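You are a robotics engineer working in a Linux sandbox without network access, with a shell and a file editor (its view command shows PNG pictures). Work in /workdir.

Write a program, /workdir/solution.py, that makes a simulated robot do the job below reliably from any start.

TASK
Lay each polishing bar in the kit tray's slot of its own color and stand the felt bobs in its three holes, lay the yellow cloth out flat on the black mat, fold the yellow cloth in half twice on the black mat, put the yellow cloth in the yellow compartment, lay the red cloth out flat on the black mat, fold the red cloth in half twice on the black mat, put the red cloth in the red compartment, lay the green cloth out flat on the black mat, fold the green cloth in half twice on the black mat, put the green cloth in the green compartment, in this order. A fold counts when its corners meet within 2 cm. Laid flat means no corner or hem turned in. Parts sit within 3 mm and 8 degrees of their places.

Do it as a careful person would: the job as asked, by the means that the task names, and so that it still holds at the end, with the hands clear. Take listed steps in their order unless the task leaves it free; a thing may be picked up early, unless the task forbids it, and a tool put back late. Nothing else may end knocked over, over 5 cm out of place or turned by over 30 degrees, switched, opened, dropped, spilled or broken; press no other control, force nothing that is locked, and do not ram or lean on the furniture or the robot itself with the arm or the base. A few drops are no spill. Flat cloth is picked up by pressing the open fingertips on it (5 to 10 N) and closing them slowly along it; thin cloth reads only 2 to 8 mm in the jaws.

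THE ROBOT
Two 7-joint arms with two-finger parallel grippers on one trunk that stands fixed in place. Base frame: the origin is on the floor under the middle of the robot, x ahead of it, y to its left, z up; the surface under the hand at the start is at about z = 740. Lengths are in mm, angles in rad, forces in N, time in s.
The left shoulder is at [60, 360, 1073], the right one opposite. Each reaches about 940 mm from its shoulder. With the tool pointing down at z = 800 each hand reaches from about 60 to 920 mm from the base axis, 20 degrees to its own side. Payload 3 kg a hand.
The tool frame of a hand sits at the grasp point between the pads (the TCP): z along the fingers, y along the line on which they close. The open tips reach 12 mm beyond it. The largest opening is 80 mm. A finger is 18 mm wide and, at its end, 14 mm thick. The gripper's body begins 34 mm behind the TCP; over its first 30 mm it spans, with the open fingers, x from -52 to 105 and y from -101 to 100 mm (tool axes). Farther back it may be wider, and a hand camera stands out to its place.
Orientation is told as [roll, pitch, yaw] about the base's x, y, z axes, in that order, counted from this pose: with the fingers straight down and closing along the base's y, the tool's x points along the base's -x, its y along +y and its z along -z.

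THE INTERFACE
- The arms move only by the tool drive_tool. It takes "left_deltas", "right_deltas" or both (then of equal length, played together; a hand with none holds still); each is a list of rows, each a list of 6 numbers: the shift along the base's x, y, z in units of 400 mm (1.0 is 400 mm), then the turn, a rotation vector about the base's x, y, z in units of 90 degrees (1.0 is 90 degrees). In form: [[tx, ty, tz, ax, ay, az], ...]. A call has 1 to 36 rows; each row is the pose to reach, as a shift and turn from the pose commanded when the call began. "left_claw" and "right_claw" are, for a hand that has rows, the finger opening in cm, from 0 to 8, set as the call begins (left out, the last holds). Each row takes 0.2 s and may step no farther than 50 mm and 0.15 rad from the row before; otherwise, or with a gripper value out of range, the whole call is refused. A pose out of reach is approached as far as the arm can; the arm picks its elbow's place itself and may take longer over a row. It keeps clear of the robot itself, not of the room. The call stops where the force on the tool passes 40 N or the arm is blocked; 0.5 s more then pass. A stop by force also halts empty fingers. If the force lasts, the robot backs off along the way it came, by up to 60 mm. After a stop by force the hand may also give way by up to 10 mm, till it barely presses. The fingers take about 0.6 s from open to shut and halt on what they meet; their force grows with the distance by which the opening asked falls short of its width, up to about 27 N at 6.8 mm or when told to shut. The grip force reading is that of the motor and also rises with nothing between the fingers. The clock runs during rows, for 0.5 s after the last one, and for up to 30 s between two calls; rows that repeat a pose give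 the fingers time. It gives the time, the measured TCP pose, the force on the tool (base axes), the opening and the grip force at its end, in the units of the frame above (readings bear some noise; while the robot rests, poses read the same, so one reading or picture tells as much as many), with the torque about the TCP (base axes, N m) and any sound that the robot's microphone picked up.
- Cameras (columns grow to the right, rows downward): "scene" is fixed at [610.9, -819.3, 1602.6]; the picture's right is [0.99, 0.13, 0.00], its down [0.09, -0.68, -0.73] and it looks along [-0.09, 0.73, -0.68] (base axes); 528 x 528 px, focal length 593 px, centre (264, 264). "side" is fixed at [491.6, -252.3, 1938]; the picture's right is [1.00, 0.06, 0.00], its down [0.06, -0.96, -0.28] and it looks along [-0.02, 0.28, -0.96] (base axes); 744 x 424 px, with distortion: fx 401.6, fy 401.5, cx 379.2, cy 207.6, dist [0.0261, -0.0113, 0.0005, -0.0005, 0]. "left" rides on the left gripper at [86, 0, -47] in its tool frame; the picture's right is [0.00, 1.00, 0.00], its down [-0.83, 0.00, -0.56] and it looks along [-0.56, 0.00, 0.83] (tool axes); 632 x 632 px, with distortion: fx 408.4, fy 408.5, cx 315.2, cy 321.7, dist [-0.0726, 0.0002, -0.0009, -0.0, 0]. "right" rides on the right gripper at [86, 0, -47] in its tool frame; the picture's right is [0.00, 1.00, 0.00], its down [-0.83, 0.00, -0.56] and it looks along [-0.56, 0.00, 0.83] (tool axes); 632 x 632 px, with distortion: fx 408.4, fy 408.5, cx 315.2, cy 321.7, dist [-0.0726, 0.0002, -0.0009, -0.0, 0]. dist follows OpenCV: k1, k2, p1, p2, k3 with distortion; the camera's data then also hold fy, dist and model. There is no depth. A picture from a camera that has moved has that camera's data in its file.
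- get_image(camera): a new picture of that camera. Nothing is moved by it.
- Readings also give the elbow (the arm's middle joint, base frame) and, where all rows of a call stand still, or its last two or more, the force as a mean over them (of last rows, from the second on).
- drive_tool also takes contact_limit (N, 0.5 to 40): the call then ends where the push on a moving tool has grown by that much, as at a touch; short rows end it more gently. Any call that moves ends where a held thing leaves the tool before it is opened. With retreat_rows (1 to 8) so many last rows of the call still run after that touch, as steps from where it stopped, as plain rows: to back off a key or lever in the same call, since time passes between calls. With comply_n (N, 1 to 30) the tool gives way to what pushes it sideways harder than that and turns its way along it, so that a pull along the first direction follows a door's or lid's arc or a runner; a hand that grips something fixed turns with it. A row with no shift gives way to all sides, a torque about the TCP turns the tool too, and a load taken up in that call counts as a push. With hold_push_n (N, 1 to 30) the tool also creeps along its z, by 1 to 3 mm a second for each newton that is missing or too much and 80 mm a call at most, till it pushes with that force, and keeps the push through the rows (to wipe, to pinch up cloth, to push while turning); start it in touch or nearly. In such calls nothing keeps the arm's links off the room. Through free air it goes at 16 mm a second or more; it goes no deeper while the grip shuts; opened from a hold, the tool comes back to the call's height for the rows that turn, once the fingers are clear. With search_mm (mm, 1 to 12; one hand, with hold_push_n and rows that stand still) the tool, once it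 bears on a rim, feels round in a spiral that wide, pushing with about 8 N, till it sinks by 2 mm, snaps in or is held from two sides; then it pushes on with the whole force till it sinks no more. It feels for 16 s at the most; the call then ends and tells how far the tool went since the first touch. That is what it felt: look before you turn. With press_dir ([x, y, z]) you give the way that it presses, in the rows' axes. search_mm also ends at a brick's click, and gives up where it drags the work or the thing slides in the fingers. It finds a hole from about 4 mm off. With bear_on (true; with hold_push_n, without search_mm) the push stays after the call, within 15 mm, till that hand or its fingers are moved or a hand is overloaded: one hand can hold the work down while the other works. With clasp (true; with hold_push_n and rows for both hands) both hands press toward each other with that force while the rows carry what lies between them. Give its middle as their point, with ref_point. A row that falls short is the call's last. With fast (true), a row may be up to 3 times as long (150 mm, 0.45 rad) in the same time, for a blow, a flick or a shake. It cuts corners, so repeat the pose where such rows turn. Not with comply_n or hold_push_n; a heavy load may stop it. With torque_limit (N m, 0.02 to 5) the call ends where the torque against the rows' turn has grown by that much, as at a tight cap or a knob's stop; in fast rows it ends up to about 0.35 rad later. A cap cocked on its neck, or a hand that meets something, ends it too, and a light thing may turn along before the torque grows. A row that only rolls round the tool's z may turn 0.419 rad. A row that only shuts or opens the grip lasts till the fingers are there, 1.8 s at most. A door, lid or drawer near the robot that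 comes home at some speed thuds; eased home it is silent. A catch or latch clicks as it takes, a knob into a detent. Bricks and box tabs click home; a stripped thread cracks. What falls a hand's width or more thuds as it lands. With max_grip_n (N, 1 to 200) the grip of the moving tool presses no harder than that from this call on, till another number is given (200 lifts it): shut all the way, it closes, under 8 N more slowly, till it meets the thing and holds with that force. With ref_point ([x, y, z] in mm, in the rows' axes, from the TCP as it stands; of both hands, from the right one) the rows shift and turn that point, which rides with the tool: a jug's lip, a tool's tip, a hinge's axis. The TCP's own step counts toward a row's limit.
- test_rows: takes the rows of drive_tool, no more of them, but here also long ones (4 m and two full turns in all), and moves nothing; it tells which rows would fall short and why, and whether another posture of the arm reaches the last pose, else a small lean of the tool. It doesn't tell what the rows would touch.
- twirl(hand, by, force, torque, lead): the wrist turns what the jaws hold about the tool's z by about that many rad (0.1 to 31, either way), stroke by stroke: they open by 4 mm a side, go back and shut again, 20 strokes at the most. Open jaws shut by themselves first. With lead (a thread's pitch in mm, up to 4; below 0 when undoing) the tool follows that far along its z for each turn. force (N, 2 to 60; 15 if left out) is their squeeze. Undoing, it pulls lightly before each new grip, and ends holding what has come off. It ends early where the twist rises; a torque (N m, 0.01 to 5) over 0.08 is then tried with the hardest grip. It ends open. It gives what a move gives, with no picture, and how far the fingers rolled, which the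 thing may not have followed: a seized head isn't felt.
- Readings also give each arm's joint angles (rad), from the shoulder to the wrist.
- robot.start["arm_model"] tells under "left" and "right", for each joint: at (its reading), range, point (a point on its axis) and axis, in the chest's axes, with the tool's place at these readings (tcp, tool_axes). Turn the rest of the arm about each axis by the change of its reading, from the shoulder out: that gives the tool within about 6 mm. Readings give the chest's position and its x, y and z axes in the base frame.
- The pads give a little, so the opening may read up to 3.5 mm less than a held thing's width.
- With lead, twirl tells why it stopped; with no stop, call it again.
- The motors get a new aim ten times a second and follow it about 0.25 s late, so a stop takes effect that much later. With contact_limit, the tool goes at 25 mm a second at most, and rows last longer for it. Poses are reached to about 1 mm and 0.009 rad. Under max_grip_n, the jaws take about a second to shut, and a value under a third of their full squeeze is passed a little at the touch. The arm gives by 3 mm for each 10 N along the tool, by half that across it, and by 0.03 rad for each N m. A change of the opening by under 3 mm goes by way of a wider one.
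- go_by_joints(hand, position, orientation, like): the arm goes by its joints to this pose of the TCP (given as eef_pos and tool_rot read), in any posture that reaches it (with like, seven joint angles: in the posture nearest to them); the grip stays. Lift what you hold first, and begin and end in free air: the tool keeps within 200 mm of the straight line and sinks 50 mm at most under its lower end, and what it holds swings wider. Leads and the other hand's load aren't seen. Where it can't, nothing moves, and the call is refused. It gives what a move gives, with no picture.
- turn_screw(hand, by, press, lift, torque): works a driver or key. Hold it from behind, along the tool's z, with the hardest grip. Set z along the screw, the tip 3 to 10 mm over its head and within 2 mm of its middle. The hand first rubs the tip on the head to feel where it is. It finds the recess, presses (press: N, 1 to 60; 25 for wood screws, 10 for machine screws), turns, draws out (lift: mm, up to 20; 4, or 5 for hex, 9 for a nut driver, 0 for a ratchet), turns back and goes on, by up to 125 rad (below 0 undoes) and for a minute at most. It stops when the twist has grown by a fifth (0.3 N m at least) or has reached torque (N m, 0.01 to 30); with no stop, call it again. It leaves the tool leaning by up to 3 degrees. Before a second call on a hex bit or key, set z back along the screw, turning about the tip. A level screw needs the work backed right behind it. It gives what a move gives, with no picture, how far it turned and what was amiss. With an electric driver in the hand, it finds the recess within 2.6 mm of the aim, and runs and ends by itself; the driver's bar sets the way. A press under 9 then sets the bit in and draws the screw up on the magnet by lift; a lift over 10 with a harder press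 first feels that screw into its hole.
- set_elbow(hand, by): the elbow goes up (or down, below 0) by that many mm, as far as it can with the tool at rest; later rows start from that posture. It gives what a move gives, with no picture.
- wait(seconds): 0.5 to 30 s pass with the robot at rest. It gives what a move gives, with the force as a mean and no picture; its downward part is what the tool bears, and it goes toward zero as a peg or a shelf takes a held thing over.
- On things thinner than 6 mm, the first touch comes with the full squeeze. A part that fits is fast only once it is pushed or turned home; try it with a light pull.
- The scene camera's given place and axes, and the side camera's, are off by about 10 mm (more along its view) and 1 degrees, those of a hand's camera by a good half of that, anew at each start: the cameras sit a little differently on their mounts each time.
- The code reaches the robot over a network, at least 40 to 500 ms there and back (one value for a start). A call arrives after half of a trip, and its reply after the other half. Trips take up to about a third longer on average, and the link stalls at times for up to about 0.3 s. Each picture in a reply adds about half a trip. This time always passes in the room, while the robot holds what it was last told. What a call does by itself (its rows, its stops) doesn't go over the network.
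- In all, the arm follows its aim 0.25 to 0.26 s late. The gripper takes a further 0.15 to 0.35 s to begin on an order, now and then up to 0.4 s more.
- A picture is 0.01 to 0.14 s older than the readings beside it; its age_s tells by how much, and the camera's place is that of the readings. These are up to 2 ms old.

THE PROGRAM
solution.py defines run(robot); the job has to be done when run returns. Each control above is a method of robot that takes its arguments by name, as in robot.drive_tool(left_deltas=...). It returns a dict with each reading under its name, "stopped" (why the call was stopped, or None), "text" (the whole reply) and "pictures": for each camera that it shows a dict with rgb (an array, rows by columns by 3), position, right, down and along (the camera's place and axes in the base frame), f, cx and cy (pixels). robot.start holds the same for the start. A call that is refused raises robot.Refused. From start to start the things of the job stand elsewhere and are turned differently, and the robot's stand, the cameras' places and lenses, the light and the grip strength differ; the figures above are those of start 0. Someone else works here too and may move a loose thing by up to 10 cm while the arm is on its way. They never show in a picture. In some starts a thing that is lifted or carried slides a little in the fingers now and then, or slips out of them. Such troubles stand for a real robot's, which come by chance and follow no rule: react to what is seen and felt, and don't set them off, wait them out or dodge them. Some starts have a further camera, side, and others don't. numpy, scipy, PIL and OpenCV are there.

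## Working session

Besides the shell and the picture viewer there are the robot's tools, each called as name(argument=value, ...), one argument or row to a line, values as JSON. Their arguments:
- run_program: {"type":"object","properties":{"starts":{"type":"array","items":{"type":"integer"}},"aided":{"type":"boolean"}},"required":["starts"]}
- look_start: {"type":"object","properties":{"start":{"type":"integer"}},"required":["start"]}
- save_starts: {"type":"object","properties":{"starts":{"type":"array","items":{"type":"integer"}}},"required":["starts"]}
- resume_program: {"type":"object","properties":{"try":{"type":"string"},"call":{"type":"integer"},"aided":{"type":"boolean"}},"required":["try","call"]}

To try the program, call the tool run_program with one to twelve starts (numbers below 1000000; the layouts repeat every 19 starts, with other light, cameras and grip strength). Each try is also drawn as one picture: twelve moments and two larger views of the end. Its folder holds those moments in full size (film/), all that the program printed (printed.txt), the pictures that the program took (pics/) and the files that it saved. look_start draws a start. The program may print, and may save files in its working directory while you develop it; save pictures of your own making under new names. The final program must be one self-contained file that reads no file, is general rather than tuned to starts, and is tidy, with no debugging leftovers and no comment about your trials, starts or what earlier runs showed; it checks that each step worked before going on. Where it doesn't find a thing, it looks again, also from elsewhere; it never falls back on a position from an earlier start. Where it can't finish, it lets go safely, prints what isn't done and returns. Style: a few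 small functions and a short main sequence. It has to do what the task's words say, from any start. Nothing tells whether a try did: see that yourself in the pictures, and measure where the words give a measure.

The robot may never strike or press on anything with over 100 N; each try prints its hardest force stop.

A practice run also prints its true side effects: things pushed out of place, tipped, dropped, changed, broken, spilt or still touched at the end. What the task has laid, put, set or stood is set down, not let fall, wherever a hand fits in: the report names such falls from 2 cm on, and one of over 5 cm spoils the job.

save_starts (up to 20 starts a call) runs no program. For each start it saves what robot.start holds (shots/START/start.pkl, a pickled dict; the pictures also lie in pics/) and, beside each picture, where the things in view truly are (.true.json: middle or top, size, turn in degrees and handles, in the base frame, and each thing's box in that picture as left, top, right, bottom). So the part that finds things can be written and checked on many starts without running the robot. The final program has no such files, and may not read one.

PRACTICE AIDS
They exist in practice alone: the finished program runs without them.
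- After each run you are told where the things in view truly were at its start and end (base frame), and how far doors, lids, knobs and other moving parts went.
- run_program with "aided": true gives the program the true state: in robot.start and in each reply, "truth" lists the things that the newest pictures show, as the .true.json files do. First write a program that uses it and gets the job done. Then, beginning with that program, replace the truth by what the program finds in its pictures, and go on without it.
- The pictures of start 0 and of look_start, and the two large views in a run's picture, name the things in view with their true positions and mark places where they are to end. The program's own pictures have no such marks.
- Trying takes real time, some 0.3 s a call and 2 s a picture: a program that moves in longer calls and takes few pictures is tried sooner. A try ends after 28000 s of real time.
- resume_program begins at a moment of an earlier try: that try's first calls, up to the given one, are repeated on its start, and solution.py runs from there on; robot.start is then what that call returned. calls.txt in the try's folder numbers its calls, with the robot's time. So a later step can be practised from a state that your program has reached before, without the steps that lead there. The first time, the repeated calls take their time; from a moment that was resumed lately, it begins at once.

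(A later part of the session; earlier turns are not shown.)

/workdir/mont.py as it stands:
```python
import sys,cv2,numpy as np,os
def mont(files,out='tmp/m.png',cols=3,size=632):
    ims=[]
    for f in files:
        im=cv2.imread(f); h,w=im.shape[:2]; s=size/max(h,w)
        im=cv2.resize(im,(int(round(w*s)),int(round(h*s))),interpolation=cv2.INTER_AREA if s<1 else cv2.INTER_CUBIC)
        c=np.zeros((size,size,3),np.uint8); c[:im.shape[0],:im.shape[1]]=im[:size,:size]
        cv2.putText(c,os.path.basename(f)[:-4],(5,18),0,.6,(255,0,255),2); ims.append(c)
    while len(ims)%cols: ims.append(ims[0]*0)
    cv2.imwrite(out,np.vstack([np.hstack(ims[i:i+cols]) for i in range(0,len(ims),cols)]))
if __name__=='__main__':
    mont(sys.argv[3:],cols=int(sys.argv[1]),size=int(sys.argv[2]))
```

run_program(
  starts=[0,1,2,3,4,5,6,7,8],
  aided=true,
)

```text
start 0: the program ran to its end; ended at 100 s after 52 calls; force stops 0; side effects: none; picture: runs/006_start0/film.png
truly, at the start (base frame, mm): felt bob middle [728.0, -94.0, 772.0], turned -62.0 degrees; felt bob middle [747.0, -129.0, 772.0], turned -62.0 degrees; felt bob middle [766.0, -165.0, 772.0], turned -62.0 degrees; white polishing bar middle [732.0, 62.0, 752.0], turned -96.0 degrees; brown polishing bar middle [690.0, 1.0, 752.0], turned -97.0 degrees; blue polishing bar middle [714.0, 140.0, 752.0], turned -94.0 degrees; yellow cloth middle [430.0, 384.0, 755.0]; black mat top [480.0, 130.0, 743.0], turned -90.0 degrees; yellow compartment top [427.0, -122.0, 746.0], turned -90.0 degrees; red cloth middle [602.0, 380.0, 753.0]; red compartment top [427.0, -288.0, 746.0], turned -90.0 degrees; green cloth middle [716.0, 236.0, 755.0]; green compartment top [593.0, -288.0, 746.0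], turned -90.0 degrees; cream impeller middle [385.0, -550.0, 746.0], turned -76.0 degrees; hose tail middle [560.0, -545.0, 776.0], turned -90.0 degrees; cream impeller middle [467.0, -550.0, 746.0], turned -68.0 degrees
truly, at the end (base frame, mm): felt bob middle [728.0, -94.0, 772.0], turned -62.0 degrees; felt bob middle [747.0, -129.0, 772.0], turned -62.0 degrees; felt bob middle [766.0, -165.0, 772.0], turned -62.0 degrees; white polishing bar middle [732.0, 62.0, 752.0], turned -96.0 degrees; brown polishing bar middle [690.0, 1.0, 752.0], turned -97.0 degrees; blue polishing bar middle [714.0, 140.0, 752.0], turned -94.0 degrees; yellow cloth middle [461.0, 312.0, 750.0]; black mat top [480.0, 130.0, 743.0], turned -90.0 degrees; yellow compartment top [427.0, -122.0, 746.0], turned -90.0 degrees; red cloth middle [602.0, 380.0, 753.0]; red compartment top [427.0, -288.0, 746.0], turned -90.0 degrees; green cloth middle [716.0, 236.0, 755.0]; green compartment top [593.0, -288.0, 746.0], turned -90.0 degrees; polishing kit tray middle [510.0, -205.0, 757.0], turned -90.0 degrees; red poppet middle [560.0, -489.0, 765.0], turned -90.0 degrees; small drilled block middle [560.0, -515.0, 751.0], turned -90.0 degrees

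start 1: the program ran to its end; ended at 107 s after 52 calls; force stops 0; side effects: none; picture: runs/006_start1/film.png
truly, at the start (base frame, mm): felt bob middle [761.0, -102.0, 772.0], turned -120.0 degrees; felt bob middle [741.0, -137.0, 772.0], turned -120.0 degrees; felt bob middle [721.0, -172.0, 772.0], turned -120.0 degrees; white polishing bar middle [714.0, 56.0, 752.0], turned -87.0 degrees; brown polishing bar middle [690.0, -2.0, 752.0], turned -92.0 degrees; blue polishing bar middle [722.0, 137.0, 752.0], turned -81.0 degrees; yellow cloth middle [430.0, 384.0, 755.0]; black mat top [480.0, 130.0, 743.0], turned -90.0 degrees; yellow compartment top [427.0, -122.0, 746.0], turned -90.0 degrees; red cloth middle [602.0, 380.0, 753.0]; red compartment top [427.0, -288.0, 746.0], turned -90.0 degrees; green cloth middle [716.0, 236.0, 755.0]; green compartment top [593.0, -288.0, 746.0], turned -90.0 degrees; narrow drilled block middle [741.0, -137.0, 751.0], turned -120.0 degrees; polishing kit tray middle [510.0, -205.0, 757.0], turned -90.0 degrees; red poppet middle [560.0, -489.0, 765.0], turned -90.0 degrees
truly, at the end (base frame, mm): felt bob middle [761.0, -102.0, 772.0], turned -120.0 degrees; felt bob middle [741.0, -137.0, 772.0], turned -120.0 degrees; felt bob middle [721.0, -172.0, 772.0], turned -120.0 degrees; white polishing bar middle [714.0, 56.0, 752.0], turned -87.0 degrees; brown polishing bar middle [690.0, -2.0, 752.0], turned -92.0 degrees; blue polishing bar middle [722.0, 137.0, 752.0], turned -81.0 degrees; yellow cloth middle [433.0, 408.0, 749.0]; black mat top [480.0, 130.0, 743.0], turned -90.0 degrees; yellow compartment top [427.0, -122.0, 746.0], turned -90.0 degrees; red cloth middle [436.0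, 234.0, 751.0]; red compartment top [427.0, -288.0, 746.0], turned -90.0 degrees; green cloth middle [716.0, 236.0, 755.0]; green compartment top [593.0, -288.0, 746.0], turned -90.0 degrees; polishing kit tray middle [510.0, -205.0, 757.0], turned -90.0 degrees; red poppet middle [560.0, -489.0, 765.0], turned -90.0 degrees; small drilled block middle [560.0, -515.0, 751.0], turned -90.0 degrees

start 2: the program ran to its end; ended at 98 s after 52 calls; force stops 1, the hardest at 40 N; side effects: none; picture: runs/006_start2/film.png
truly, at the start (base frame, mm): felt bob middle [797.0, 0.0, 772.0], turned -66.0 degrees; felt bob middle [813.0, -37.0, 772.0], turned -66.0 degrees; felt bob middle [830.0, -73.0, 772.0], turned -66.0 degrees; white polishing bar middle [690.0, 58.0, 752.0], turned -87.0 degrees; brown polishing bar middle [701.0, 0.0, 752.0], turned -83.0 degrees; blue polishing bar middle [736.0, 131.0, 752.0], turned -77.0 degrees; yellow cloth middle [430.0, 384.0, 755.0]; black mat top [480.0, 130.0, 743.0], turned -90.0 degrees; yellow compartment top [427.0, -122.0, 746.0], turned -90.0 degrees; red cloth middle [602.0, 380.0, 753.0]; red compartment top [427.0, -288.0, 746.0], turned -90.0 degrees; green cloth middle [716.0, 236.0, 755.0]; green compartment top [593.0, -288.0, 746.0], turned -90.0 degrees; cream impeller middle [385.0, -550.0, 746.0], turned -76.0 degrees; hose tail middle [560.0, -545.0, 776.0], turned -90.0 degrees; cream impeller middle [467.0, -550.0, 746.0], turned -68.0 degrees
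truly, at the end (base frame, mm): felt bob middle [797.0, 0.0, 772.0], turned -66.0 degrees; felt bob middle [813.0, -37.0, 772.0], turned -66.0 degrees; felt bob middle [830.0, -73.0, 772.0], turned -66.0 degrees; white polishing bar middle [690.0, 58.0, 752.0], turned -87.0 degrees; brown polishing bar middle [701.0, 0.0, 752.0], turned -83.0 degrees; blue polishing bar middle [736.0, 131.0, 752.0], turned -77.0 degrees; yellow cloth middle [426.0, 422.0, 750.0]; black mat top [480.0, 130.0, 743.0], turned -90.0 degrees; yellow compartment top [427.0, -122.0, 746.0], turned -90.0 degrees; red cloth middle [602.0, 380.0, 753.0]; red compartment top [427.0, -288.0, 746.0], turned -90.0 degrees; green cloth middle [423.0, 282.0, 754.0]; green compartment top [593.0, -288.0, 746.0], turned -90.0 degrees; polishing kit tray middle [510.0, -205.0, 757.0], turned -90.0 degrees; red poppet middle [560.0, -489.0, 765.0], turned -90.0 degrees; small drilled block middle [560.0, -515.0, 751.0], turned -90.0 degrees

start 3: the program ran to its end; ended at 99 s after 52 calls; force stops 0; side effects: none; picture: runs/006_start3/film.png
truly, at the start (base frame, mm): felt bob middle [727.0, -130.0, 772.0], turned -59.0 degrees; felt bob middle [748.0, -164.0, 772.0], turned -59.0 degrees; felt bob middle [768.0, -198.0, 772.0], turned -59.0 degrees; white polishing bar middle [680.0, 59.0, 752.0], turned -82.0 degrees; brown polishing bar middle [712.0, 5.0, 752.0], turned -87.0 degrees; blue polishing bar middle [692.0, 132.0, 752.0], turned -108.0 degrees; yellow cloth middle [430.0, 384.0, 755.0]; black mat top [480.0, 130.0, 743.0], turned -90.0 degrees; yellow compartment top [427.0, -122.0, 746.0], turned -90.0 degrees; red cloth middle [602.0, 380.0,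 753.0]; red compartment top [427.0, -288.0, 746.0], turned -90.0 degrees; green cloth middle [716.0, 236.0, 755.0]; green compartment top [593.0, -288.0, 746.0], turned -90.0 degrees; polishing kit tray middle [510.0, -205.0, 757.0], turned -90.0 degrees; narrow drilled block middle [748.0, -164.0, 751.0], turned -59.0 degrees; red poppet middle [560.0, -489.0, 765.0], turned -90.0 degrees
truly, at the end (base frame, mm): felt bob middle [727.0, -130.0, 772.0], turned -59.0 degrees; felt bob middle [748.0, -164.0, 772.0], turned -59.0 degrees; felt bob middle [768.0, -198.0, 772.0], turned -59.0 degrees; white polishing bar middle [680.0, 59.0, 752.0], turned -82.0 degrees; brown polishing bar middle [712.0, 5.0, 752.0], turned -87.0 degrees; blue polishing bar middle [692.0, 132.0, 752.0], turned -108.0 degrees; yellow cloth middle [447.0, 351.0, 751.0]; black mat top [480.0, 130.0, 743.0], turned -90.0 degrees; yellow compartment top [427.0, -122.0, 746.0], turned -90.0 degrees; red cloth middle [602.0, 380.0, 753.0]; red compartment top [427.0, -288.0, 746.0], turned -90.0 degrees; green cloth middle [716.0, 236.0, 755.0]; green compartment top [593.0, -288.0, 746.0], turned -90.0 degrees; polishing kit tray middle [510.0, -205.0, 757.0], turned -90.0 degrees; red poppet middle [560.0, -489.0, 765.0], turned -90.0 degrees; small drilled block middle [560.0, -515.0, 751.0], turned -90.0 degrees

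start 4: the program ran to its end; ended at 92 s after 52 calls; force stops 1, the hardest at 40 N; side effects: none; picture: runs/006_start4/film.png
truly, at the start (base frame, mm): felt bob middle [762.0, -127.0, 772.0], turned -100.0 degrees; felt bob middle [755.0, -167.0, 772.0], turned -100.0 degrees; felt bob middle [748.0, -206.0, 772.0], turned -100.0 degrees; white polishing bar middle [693.0, 59.0, 752.0], turned -78.0 degrees; brown polishing bar middle [731.0, -1.0, 752.0], turned -95.0 degrees; blue polishing bar middle [741.0, 123.0, 752.0], turned -82.0 degrees; yellow cloth middle [430.0, 384.0, 755.0]; black mat top [480.0, 130.0, 743.0], turned -90.0 degrees; yellow compartment top [427.0, -122.0, 746.0], turned -90.0 degrees; red cloth middle [602.0, 380.0, 753.0]; red compartment top [427.0, -288.0, 746.0], turned -90.0 degrees; green cloth middle [716.0, 236.0, 755.0]; green compartment top [593.0, -288.0, 746.0], turned -90.0 degrees; polishing kit tray middle [510.0, -205.0, 757.0], turned -90.0 degrees; narrow drilled block middle [755.0, -167.0, 751.0], turned -100.0 degrees
truly, at the end (base frame, mm): felt bob middle [762.0, -127.0, 772.0], turned -100.0 degrees; felt bob middle [755.0, -167.0, 772.0], turned -100.0 degrees; felt bob middle [748.0, -206.0, 772.0], turned -100.0 degrees; white polishing bar middle [693.0, 59.0, 752.0], turned -78.0 degrees; brown polishing bar middle [731.0, -1.0, 752.0], turned -95.0 degrees; blue polishing bar middle [741.0, 123.0, 752.0], turned -82.0 degrees; yellow cloth middle [424.0, 408.0, 751.0]; black mat top [480.0, 130.0, 743.0], turned -90.0 degrees; yellow compartment top [427.0, -122.0, 746.0], turned -90.0 degrees; red cloth middle [445.0, 229.0, 748.0]; red compartment top [427.0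, -288.0, 746.0], turned -90.0 degrees; green cloth middle [716.0, 236.0, 755.0]; green compartment top [593.0, -288.0, 746.0], turned -90.0 degrees; polishing kit tray middle [510.0, -205.0, 757.0], turned -90.0 degrees; red poppet middle [560.0, -489.0, 765.0], turned -90.0 degrees; small drilled block middle [560.0, -515.0, 751.0], turned -90.0 degrees

start 5: the program ran to its end; ended at 96 s after 52 calls; force stops 1, the hardest at 40 N; side effects: none; picture: runs/006_start5/film.png
truly, at the start (base frame, mm): felt bob middle [762.0, -82.0, 772.0], turned -62.0 degrees; felt bob middle [781.0, -117.0, 772.0], turned -62.0 degrees; felt bob middle [800.0, -152.0, 772.0], turned -62.0 degrees; white polishing bar middle [717.0, 60.0, 752.0], turned -82.0 degrees; brown polishing bar middle [701.0, 3.0, 752.0], turned -83.0 degrees; blue polishing bar middle [699.0, 124.0, 752.0], turned -73.0 degrees; yellow cloth middle [429.0, 384.0, 755.0]; black mat top [480.0, 130.0, 743.0], turned -90.0 degrees; yellow compartment top [427.0, -122.0, 746.0], turned -90.0 degrees; red cloth middle [602.0, 380.0, 753.0]; red compartment top [427.0, -288.0, 746.0], turned -90.0 degrees; green cloth middle [716.0, 237.0, 755.0]; green compartment top [593.0, -288.0, 746.0], turned -90.0 degrees; polishing kit tray middle [510.0, -205.0, 757.0], turned -90.0 degrees; narrow drilled block middle [781.0, -117.0, 751.0], turned -62.0 degrees; brass taper plug middle [416.0, 784.0, 769.0], turned -56.0 degrees
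truly, at the end (base frame, mm): felt bob middle [762.0, -82.0, 772.0], turned -62.0 degrees; felt bob middle [781.0, -117.0, 772.0], turned -62.0 degrees; felt bob middle [800.0, -152.0, 772.0], turned -62.0 degrees; white polishing bar middle [717.0, 60.0, 752.0], turned -82.0 degrees; brown polishing bar middle [701.0, 3.0, 752.0], turned -83.0 degrees; blue polishing bar middle [699.0, 124.0, 752.0], turned -73.0 degrees; yellow cloth middle [421.0, 399.0, 750.0]; black mat top [480.0, 130.0, 743.0], turned -90.0 degrees; yellow compartment top [427.0, -122.0, 746.0], turned -90.0 degrees; red cloth middle [602.0, 380.0, 753.0]; red compartment top [427.0, -288.0, 746.0], turned -90.0 degrees; green cloth middle [447.0, 282.0, 756.0]; green compartment top [593.0, -288.0, 746.0], turned -90.0 degrees; polishing kit tray middle [510.0, -205.0, 757.0], turned -90.0 degrees; red poppet middle [560.0, -489.0, 765.0], turned -90.0 degrees; small drilled block middle [560.0, -515.0, 751.0], turned -90.0 degrees

start 6: the program ran to its end; ended at 101 s after 52 calls; force stops 1, the hardest at 40 N; side effects: none; picture: runs/006_start6/film.png
truly, at the start (base frame, mm): felt bob middle [798.0, -35.0, 772.0], turned -102.0 degrees; felt bob middle [790.0, -74.0, 772.0], turned -102.0 degrees; felt bob middle [782.0, -113.0, 772.0], turned -102.0 degrees; white polishing bar middle [684.0, 70.0, 752.0], turned -95.0 degrees; brown polishing bar middle [678.0, 6.0, 752.0], turned -93.0 degrees; blue polishing bar middle [697.0, 130.0, 752.0], turned -88.0 degrees; yellow cloth middle [429.0, 384.0, 755.0]; black mat top [480.0, 130.0, 743.0], turned -90.0 degrees; yellow compartment top [427.0, -122.0, 746.0], turned -90.0 degrees; red cloth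 middle [602.0, 380.0, 753.0]; red compartment top [427.0, -288.0, 746.0], turned -90.0 degrees; green cloth middle [716.0, 237.0, 755.0]; green compartment top [593.0, -288.0, 746.0], turned -90.0 degrees; polishing kit tray middle [510.0, -205.0, 757.0], turned -90.0 degrees; narrow drilled block middle [790.0, -74.0, 751.0], turned -102.0 degrees
truly, at the end (base frame, mm): felt bob middle [798.0, -35.0, 772.0], turned -102.0 degrees; felt bob middle [790.0, -74.0, 772.0], turned -102.0 degrees; felt bob middle [782.0, -113.0, 772.0], turned -102.0 degrees; white polishing bar middle [684.0, 70.0, 752.0], turned -95.0 degrees; brown polishing bar middle [678.0, 6.0, 752.0], turned -93.0 degrees; blue polishing bar middle [697.0, 130.0, 752.0], turned -88.0 degrees; yellow cloth middle [476.0, 297.0, 750.0]; black mat top [480.0, 130.0, 743.0], turned -90.0 degrees; yellow compartment top [427.0, -122.0, 746.0], turned -90.0 degrees; red cloth middle [602.0, 380.0, 753.0]; red compartment top [427.0, -288.0, 746.0], turned -90.0 degrees; green cloth middle [716.0, 237.0, 755.0]; green compartment top [593.0, -288.0, 746.0], turned -90.0 degrees; polishing kit tray middle [510.0, -205.0, 757.0], turned -90.0 degrees; red poppet middle [560.0, -489.0, 765.0], turned -90.0 degrees; small drilled block middle [560.0, -515.0, 751.0], turned -90.0 degrees

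start 7: the program ran to its end; ended at 103 s after 52 calls; force stops 1, the hardest at 40 N; side effects: none; picture: runs/006_start7/film.png
truly, at the start (base frame, mm): felt bob middle [746.0, -133.0, 772.0], turned -85.0 degrees; felt bob middle [749.0, -173.0, 772.0], turned -85.0 degrees; felt bob middle [753.0, -212.0, 772.0], turned -85.0 degrees; white polishing bar middle [707.0, 57.0, 752.0], turned -77.0 degrees; brown polishing bar middle [690.0, -2.0, 752.0], turned -92.0 degrees; blue polishing bar middle [738.0, 131.0, 752.0], turned -76.0 degrees; yellow cloth middle [430.0, 384.0, 755.0]; black mat top [480.0, 130.0, 743.0], turned -90.0 degrees; yellow compartment top [427.0, -122.0, 746.0], turned -90.0 degrees; red cloth middle [602.0, 380.0, 753.0]; red compartment top [427.0, -288.0, 746.0], turned -90.0 degrees; green cloth middle [716.0, 236.0, 755.0]; green compartment top [593.0, -288.0, 746.0], turned -90.0 degrees; narrow drilled block middle [749.0, -173.0, 751.0], turned -85.0 degrees; polishing kit tray middle [510.0, -205.0, 757.0], turned -90.0 degrees
truly, at the end (base frame, mm): felt bob middle [746.0, -133.0, 772.0], turned -85.0 degrees; felt bob middle [749.0, -173.0, 772.0], turned -85.0 degrees; felt bob middle [753.0, -212.0, 772.0], turned -85.0 degrees; white polishing bar middle [707.0, 57.0, 752.0], turned -77.0 degrees; brown polishing bar middle [690.0, -2.0, 752.0], turned -92.0 degrees; blue polishing bar middle [738.0, 131.0, 752.0], turned -76.0 degrees; yellow cloth middle [443.0, 431.0, 750.0]; black mat top [480.0, 130.0, 743.0], turned -90.0 degrees; yellow compartment top [427.0, -122.0, 746.0], turned -90.0 degrees; red cloth middle [475.0, 277.0, 754.0]; red compartment top [427.0,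 -288.0, 746.0], turned -90.0 degrees; green cloth middle [716.0, 236.0, 755.0]; green compartment top [593.0, -288.0, 746.0], turned -90.0 degrees; polishing kit tray middle [510.0, -205.0, 757.0], turned -90.0 degrees; red poppet middle [560.0, -489.0, 765.0], turned -90.0 degrees; small drilled block middle [560.0, -515.0, 751.0], turned -90.0 degrees

start 8: the program ran to its end; ended at 107 s after 52 calls; force stops 0; side effects: none; picture: runs/006_start8/film.png
truly, at the start (base frame, mm): felt bob middle [761.0, -61.0, 772.0], turned -96.0 degrees; felt bob middle [757.0, -101.0, 772.0], turned -96.0 degrees; felt bob middle [753.0, -141.0, 772.0], turned -96.0 degrees; white polishing bar middle [721.0, 51.0, 752.0], turned -81.0 degrees; brown polishing bar middle [690.0, -2.0, 752.0], turned -92.0 degrees; blue polishing bar middle [709.0, 144.0, 752.0], turned -91.0 degrees; yellow cloth middle [430.0, 384.0, 755.0]; black mat top [480.0, 130.0, 743.0], turned -90.0 degrees; yellow compartment top [427.0, -122.0, 746.0], turned -90.0 degrees; red cloth middle [602.0, 380.0, 753.0]; red compartment top [427.0, -288.0, 746.0], turned -90.0 degrees; green cloth middle [716.0, 236.0, 755.0]; green compartment top [593.0, -288.0, 746.0], turned -90.0 degrees; polishing kit tray middle [510.0, -205.0, 757.0], turned -90.0 degrees; narrow drilled block middle [757.0, -101.0, 751.0], turned -96.0 degrees
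truly, at the end (base frame, mm): felt bob middle [761.0, -61.0, 772.0], turned -96.0 degrees; felt bob middle [757.0, -101.0, 772.0], turned -96.0 degrees; felt bob middle [753.0, -141.0, 772.0], turned -96.0 degrees; white polishing bar middle [721.0, 51.0, 752.0], turned -81.0 degrees; brown polishing bar middle [690.0, -2.0, 752.0], turned -92.0 degrees; blue polishing bar middle [709.0, 144.0, 752.0], turned -91.0 degrees; yellow cloth middle [424.0, 405.0, 751.0]; black mat top [480.0, 130.0, 743.0], turned -90.0 degrees; yellow compartment top [427.0, -122.0, 746.0], turned -90.0 degrees; red cloth middle [602.0, 380.0, 753.0]; red compartment top [427.0, -288.0, 746.0], turned -90.0 degrees; green cloth middle [444.0, 268.0, 754.0]; green compartment top [593.0, -288.0, 746.0], turned -90.0 degrees; polishing kit tray middle [510.0, -205.0, 757.0], turned -90.0 degrees; red poppet middle [560.0, -489.0, 765.0], turned -90.0 degrees; small drilled block middle [560.0, -515.0, 751.0], turned -90.0 degrees
```

```bash
cd /workdir; ls runs/006_start0; cat runs/006_start0/log.txt; grep -h -B0 -A0 "w[0-9]\.[0-9] g" runs/006_start3/log.txt | head -8
```

```text
calls.txt
film
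film.png
log.txt
pics
printed.txt
s001_left.pkl
s002_left.pkl
s003_left.pkl
s004_right.pkl
s005_right.pkl
s006_left.pkl
s007_left.pkl
s008_right.pkl
s009_right.pkl
s010_left.pkl
solution.py
yellow mode 0
go 8 t=2.3 real 2.4 l [551.4, 328.4, 1001.5] F[0, -2, -1] w80.2 g0.1 r [447.9, -249.3, 1049.9] F[0, 0, 1] w80.1 g0.0 
   corners [[368, 309, 744], [396, 296, 761], [504, 398, 743], [432, 477, 741]] sides [179, 35, 149, 106]
go 8 t=4.5 real 5.8 l [429.5, 383.7, 765.0] F[0, 0, 0] w39.8 g0.0 
go 5 t=6.1 real 6.1 l [429.5, 383.7, 757.6] F[-1, 1, 2] w39.8 g0.0 
go 1 t=11.7 real 25.4 l [430.5, 382.7, 755.7] F[-1, 1, 6] w3.0 g6.0 
go 2 t=12.6 real 5.0 l [429.3, 382.7, 756.1] F[1, 1, 1] w3.3 g5.6 
go 2 t=13.6 real 6.3 l [428.9, 384.3, 785.9] F[0, 1, 0] w3.3 g5.2 
go 11 t=16.3 real 12.6 l [439.9, 380.5, 1077.5] F[0, 0, 0] w3.3 g5.8 
   corners [[355, 396, 1046], [377, 340, 1034], [498, 343, 1048], [517, 424, 1011]] sides [168, 61, 121, 91]
   corners [[355, 396, 1046], [377, 340, 1034], [499, 343, 1048], [517, 424, 1011]] sides [168, 61, 122, 90]
   corners [[355, 396, 1046], [377, 340, 1034], [498, 343, 1048], [516, 423, 1011]] sides [166, 61, 121, 89]
go 21 t=25.3 real 27.3 l [440.2, 261.7, 763.6] F[-1, 1, 2] w3.2 g6.1 
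go 3 t=27.1 real 8.9 l [440.1, 261.8, 763.7] F[0, -1, 0] w40.4 g0.1 
go 8 t=29.2 real 5.2 l [480.3, 222.9, 1047.1] F[0, 0, 0] w40.4 g0.1 
   corners [[349, 250, 763], [494, 280, 754], [515, 351, 752], [412, 367, 754]] sides [133, 148, 74, 104]
corner 3
go 13 t=32.5 real 5.1 l [417.1, 345.8, 756.9] F[0, 1, 0] w20.2 g0.1 
go 5 t=34.1 real 6.6 l [417.9, 345.8, 754.8] F[0, 1, 6] w20.2 g0.0 
go 1 t=39.6 real 24.3 l [417.6, 345.6, 754.8] F[0, 0, 7] w2.8 g3.6 
go 2 t=40.6 real 4.8 l [417.0, 346.3, 755.3] F[1, 1, 1] w2.9 g2.7 
go 2 t=42.0 real 6.3 l [417.5, 346.1, 785.7] F[-1, 0, -1] w2.0 g27.0 
go 26 t=47.9 real 25.5 l [439.5, 131.7, 1167.8] F[1, -1, 0] w2.1 g26.7 r [440.4, -179.9, 979.3] F[0, 0, 0] w80.1 g0.0 
   corners [[437, 204, 1031], [419, 94, 1077], [493, 63, 972], [462, 204, 1019]] sides [27, 120, 132, 151]
   corners [[438, 204, 1031], [419, 94, 1077], [493, 63, 972], [462, 204, 1019]] sides [26, 120, 132, 151]
   corners [[438, 204, 1031], [419, 94, 1077], [493, 63, 972], [462, 204, 1019]] sides [26, 120, 132, 151]
   corners [[438, 204, 1031], [419, 94, 1077], [492, 63, 972], [462, 204, 1019]] sides [26, 120, 131, 151]
go 10 t=53.8 real 8.7 l [439.5, 129.8, 1167.7] F[0, 0, 0] w1.8 g27.1 
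   corners [[399, 133, 1076], [410, 51, 969], [515, 149, 1022], [505, 170, 1035]] sides [119, 135, 153, 26]
go 10 t=56.7 real 8.7 l [439.6, 10.5, 1127.1] F[0, 1, 0] w2.2 g27.3 r [438.6, -330.5, 1049.0] F[0, 0, 0] w80.1 g0.0 
go 29 t=63.1 real 24.9 l [438.1, 409.6, 761.5] F[0, 0, 1] w2.2 g26.7 r [450.2, -250.9, 1048.9] F[0, 0, 0] w80.1 g0.0 
go 3 t=64.8 real 5.3 l [438.2, 410.0, 761.1] F[0, 0, 0] w40.2 g0.0 
go 9 t=67.2 real 3.0 l [482.1, 221.4, 1047.3] F[-1, 0, 0] w40.2 g0.0 
   corners [[374, 306, 741], [493, 197, 756], [482, 380, 758], [424, 431, 755]] sides [135, 162, 183, 77]
corner 1
go 13 t=70.5 real 3.4 l [486.3, 218.3, 757.8] F[0, -1, 0] w20.0 g0.1 
go 5 t=72.0 real 5.8 l [486.7, 218.5, 757.4] F[-2, 1, 9] w20.0 g0.1 
go 1 t=73.6 real 5.2 l [487.2, 218.6, 757.6] F[0, 2, 7] w0.1 g20.9 
go 2 t=74.6 real 3.1 l [486.2, 219.3, 757.7] F[0, 0, 1] w0.1 g21.2 
go 2 t=75.5 real 2.8 l [486.3, 219.5, 787.2] F[1, 1, 0] w0.1 g21.5 
go 23 t=80.8 real 4.8 l [438.8, 131.0, 1167.4] F[0, 1, 0] w0.1 g21.5 r [441.4, -180.9, 980.2] F[0, 0, 0] w80.1 g0.0 
   corners [[374, 306, 741], [497, 196, 744], [484, 379, 757], [426, 432, 755]] sides [137, 165, 183, 78]
   corners [[374, 306, 741], [497, 196, 744], [484, 379, 757], [426, 432, 755]] sides [137, 165, 183, 78]
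   corners [[374, 306, 741], [497, 196, 744], [484, 379, 757], [426, 432, 755]] sides [137, 165, 183, 78]
   corners [[374, 306, 741], [497, 196, 744], [484, 379, 757], [426, 432, 755]] sides [137, 165, 183, 78]
go 10 t=86.7 real 2.7 l [439.2, 130.2, 1166.9] F[-1, 1, 0] w0.1 g20.9 
   corners [[374, 306, 741], [497, 196, 744], [484, 379, 757], [426, 432, 755]] sides [137, 165, 183, 78]
go 10 t=89.4 real 2.7 l [440.0, 10.9, 1127.3] F[1, -1, 1] w0.1 g21.1 r [438.1, -330.3, 1049.2] F[0, 0, -1] w80.1 g0.0 
go 29 t=95.8 real 8.7 l [439.0, 410.2, 761.9] F[1, 0, 0] w0.1 g21.2 r [449.7, -249.8, 1050.2] F[0, 0, 0] w80.1 g0.1 
go 3 t=97.3 real 5.1 l [439.0, 410.8, 762.7] F[0, 0, 0] w40.4 g0.2 
go 9 t=99.8 real 3.9 l [476.4, 219.2, 1048.9] F[0, 1, 0] w40.4 g0.1 
   corners [[374, 306, 741], [497, 196, 744], [485, 380, 755], [431, 438, 751]] sides [144, 165, 184, 79]
go 6 t=7.8 real 10.2 l [431.4, 383.4, 755.8] F[-1, 0, 3] w3.6 g10.1 
go 2 t=8.9 real 4.8 l [430.7, 384.1, 757.6] F[1, 0, 1] w3.2 g8.1 
go 2 t=9.9 real 5.8 l [430.9, 383.8, 788.2] F[0, 0, -1] w3.2 g8.0 
go 11 t=12.8 real 16.1 l [440.3, 378.7, 1079.7] F[0, -1, 0] w3.2 g7.7 
--
go 22 t=22.5 real 29.5 l [439.7, 249.8, 764.6] F[1, 2, 1] w3.2 g8.1 
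--
go 6 t=33.7 real 7.8 l [449.0, 352.1, 754.5] F[0, 0, 10] w0.0 g33.8 
```

```bash
cd /workdir; python3 mont.py 6 330 $(for s in 0 1 2 4 7 8; do ls runs/006_start$s/pics/*.png | grep -v 000_ | sed -n '2p;4p;6p;8p;9p;10p'; done); for s in 1 2 3 4 5 6 7 8; do echo "== $s $(head -1 runs/006_start$s/log.txt)"; grep "^go" runs/006_start$s/log.txt | sed -n '3,6p;12,15p;24,27p' | awk '{printf "%s%s %s %s%s%s %s %s | ", "z",$9,$5,$10,$11,$12,$13,$14} NR%4==0{print ""}'; grep stopped runs/006_start$s/log.txt; done
```

```text
== 1 red mode 0
z754.2] 5.4 F[0,0,4] w24.6 g0.1 | z754.2] 7.9 F[-1,0,6] w1.9 g24.6 | z754.5] 3.4 F[0,0,1] w1.9 g24.5 | z784.2] 4.7 F[0,0,0] w1.9 g24.7 | 
z754.6] 11.3 F[-1,0,5] w20.0 g0.7 | z754.5] 44.7 F[-1,0,7] w0.0 g0.0 | z755.1] 8.4 F[0,0,1] w0.0 g0.1 | z784.6] 4.8 F[0,0,0] w0.0 g0.0 | 
z757.3] 22.9 F[1,0,2] w0.4 g0.1 | z758.6] 4.3 F[0,0,0] w0.4 g0.0 | z789.4] 3.4 F[1,0,0] w0.4 g0.1 | z1168.5] 4.9 F[-1,0,0] w0.4 g0.0 | 
== 2 green mode 0
z756.3] 7.1 F[0,0,4] w39.9 g0.0 | z754.9] 28.6 F[-1,0,7] w3.2 g13.1 | z755.4] 5.5 F[0,1,3] w3.4 g12.4 | z784.1] 4.7 F[0,0,1] w3.4 g12.2 | 
z753.3] 6.4 F[-2,0,8] w19.3 g0.0 | z753.4] 18.0 F[1,1,7] w0.0 g1.8 | z753.7] 3.7 F[0,0,1] w0.0 g0.1 | z783.6] 2.2 F[-1,-1,-1] w0.0 g0.1 | 
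z756.8] 9.4 F[0,-1,7] w1.1 g43.8 | z758.7] 3.9 F[0,1,0] w1.1 g42.7 | z789.0] 4.8 F[0,0,-1] w1.1 g43.6 | z1170.5] 16.2 F[0,1,-1] w1.1 g42.7 | 
go 1 t=73.0 real 9.4 l [353.5, 250.3, 756.8] F[0, -1, 7] w1.1 g43.8 stopped in row 1 (left hand): the force on the tool passed i
== 3 yellow mode 1
z757.6] 6.1 F[-1,0,2] w40.0 g0.0 | z755.8] 10.2 F[-1,0,3] w3.6 g10.1 | z757.6] 4.8 F[1,0,1] w3.2 g8.1 | z788.2] 5.8 F[0,0,-1] w3.2 g8.0 | 
z754.7] 6.9 F[-1,0,7] w20.3 g0.2 | z754.5] 7.8 F[0,0,10] w0.0 g33.8 | z754.9] 3.8 F[0,0,3] w0.0 g34.0 | z776.1] 4.0 F[0,0,1] w0.0 g33.5 | 
z761.3] 8.5 F[0,0,13] w7.0 g19.2 | z762.4] 4.8 F[1,0,6] w6.2 g17.1 | z789.4] 7.4 F[0,-1,-1] w1.4 g43.9 | z1167.3] 22.6 F[0,0,0] w1.4 g43.9 | 
go 2 t=36.0 real 4.0 l [446.2, 352.7, 776.1] F[0, 0, 1] w0.0 g33.5 stopped in row 2 (left hand): the held thing left the tool; 
== 4 red mode 1
z754.2] 6.1 F[-1,0,8] w24.6 g0.1 | z754.0] 7.4 F[0,0,13] w7.4 g3.5 | z754.1] 3.1 F[0,0,6] w6.3 g2.5 | z781.1] 5.8 F[-1,0,1] w1.9 g19.8 | 
z754.1] 8.2 F[-2,-1,9] w20.5 g0.9 | z754.1] 9.5 F[-2,0,12] w1.4 g0.5 | z754.4] 3.8 F[0,-1,4] w0.9 g0.4 | z783.0] 4.4 F[0,0,-1] w0.8 g0.0 | 
z758.2] 9.2 F[0,0,1] w0.3 g16.7 | z759.6] 3.1 F[0,0,1] w0.3 g16.6 | z789.7] 2.9 F[0,-1,0] w0.3 g16.7 | z1168.6] 5.0 F[-1,0,-1] w0.3 g16.1 | 
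go 6 t=66.0 real 9.2 l [417.8, 152.5, 758.2] F[0, 0, 1] w0.3 g16.7 stopped in row 6 (left hand): the force on the tool passed i
== 5 green mode 1
z756.2] 6.4 F[0,0,4] w40.2 g0.0 | z755.1] 10.1 F[-1,1,8] w3.2 g23.1 | z755.3] 4.2 F[0,0,4] w2.8 g23.5 | z783.6] 7.4 F[0,0,0] w2.8 g23.3 | 
z754.0] 10.7 F[-1,1,4] w20.0 g0.1 | z754.0] 11.3 F[-2,1,11] w1.6 g0.9 | z754.2] 6.7 F[-1,0,3] w1.7 g0.3 | z782.8] 7.4 F[0,0,0] w0.0 g18.0 | 
z757.7] 7.8 F[-2,1,3] w1.4 g0.6 | z757.6] 4.6 F[-2,-1,1] w1.2 g0.9 | z786.6] 4.4 F[0,0,-1] w0.9 g0.0 | z1169.6] 4.7 F[1,0,1] w0.9 g0.0 | 
go 2 t=70.7 real 4.6 l [458.6, 236.5, 757.6] F[-2, -1, 1] w1.2 g0.9 stopped in row 1 (left hand): the force on the tool passed i
== 6 yellow mode 2
z757.9] 6.9 F[0,0,2] w40.0 g0.0 | z755.6] 10.6 F[-1,0,3] w4.6 g8.4 | z758.2] 4.8 F[0,-1,0] w4.0 g5.6 | z787.6] 5.2 F[0,0,0] w3.9 g5.0 | 
z754.6] 7.4 F[-1,0,7] w19.6 g0.0 | z754.7] 7.6 F[2,1,10] w1.7 g31.0 | z754.9] 4.5 F[0,0,4] w1.7 g31.3 | z783.4] 5.2 F[0,0,-1] w1.7 g31.1 | 
z757.1] 2.6 F[-1,0,1] w9.2 g0.1 | z759.7] 2.8 F[0,0,0] w0.0 g0.0 | z789.2] 2.4 F[0,1,1] w0.0 g0.1 | z1169.1] 4.4 F[0,0,0] w0.0 g0.0 | 
go 6 t=71.7 real 2.6 l [508.7, 192.2, 757.1] F[-1, 0, 1] w9.2 g0.1 stopped in row 1 (left hand): the force on the tool passed i
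== 7 red mode 2
z754.0] 5.9 F[1,0,7] w24.8 g0.1 | z754.0] 6.8 F[0,1,11] w6.6 g2.9 | z754.3] 5.7 F[-2,0,7] w2.1 g23.8 | z782.4] 5.1 F[0,1,0] w2.1 g23.6 | 
z753.7] 9.6 F[-2,0,7] w20.0 g0.6 | z753.5] 8.9 F[-1,1,11] w1.8 g3.2 | z753.8] 6.2 F[1,1,5] w1.7 g2.9 | z781.7] 6.5 F[0,0,-1] w1.7 g3.0 | 
z757.0] 6.5 F[1,-1,0] w1.8 g24.7 | z759.3] 6.0 F[1,0,0] w1.8 g24.5 | z789.7] 4.1 F[2,0,0] w1.8 g24.8 | z1169.9] 21.4 F[0,0,-1] w1.8 g24.8 | 
go 6 t=73.0 real 6.5 l [403.4, 187.2, 757.0] F[1, -1, 0] w1.8 g24.7 stopped in row 3 (left hand): the force on the tool passed i
== 8 green mode 2
z756.2] 7.1 F[-1,0,5] w39.8 g0.1 | z755.1] 11.6 F[0,1,7] w3.0 g23.5 | z755.2] 6.0 F[0,1,3] w2.8 g22.7 | z784.6] 6.8 F[0,-1,-1] w2.8 g22.8 | 
z753.8] 8.6 F[-1,0,9] w20.0 g0.0 | z753.6] 11.5 F[-1,0,9] w0.1 g2.9 | z753.6] 4.8 F[0,0,3] w0.1 g0.7 | z782.1] 5.2 F[0,0,0] w0.1 g0.1 | 
z757.7] 9.7 F[-5,2,12] w2.6 g2.8 | z758.3] 6.8 F[-2,0,5] w0.1 g18.3 | z784.0] 6.5 F[0,0,0] w0.1 g18.1 | z1170.2] 4.8 F[0,0,-1] w0.1 g18.1 | 
go 2 t=78.8 real 6.5 l [425.2, 235.3, 784.0] F[0, 0, 0] w0.1 g18.1 stopped in row 2 (left hand): the held thing left the tool; 
```

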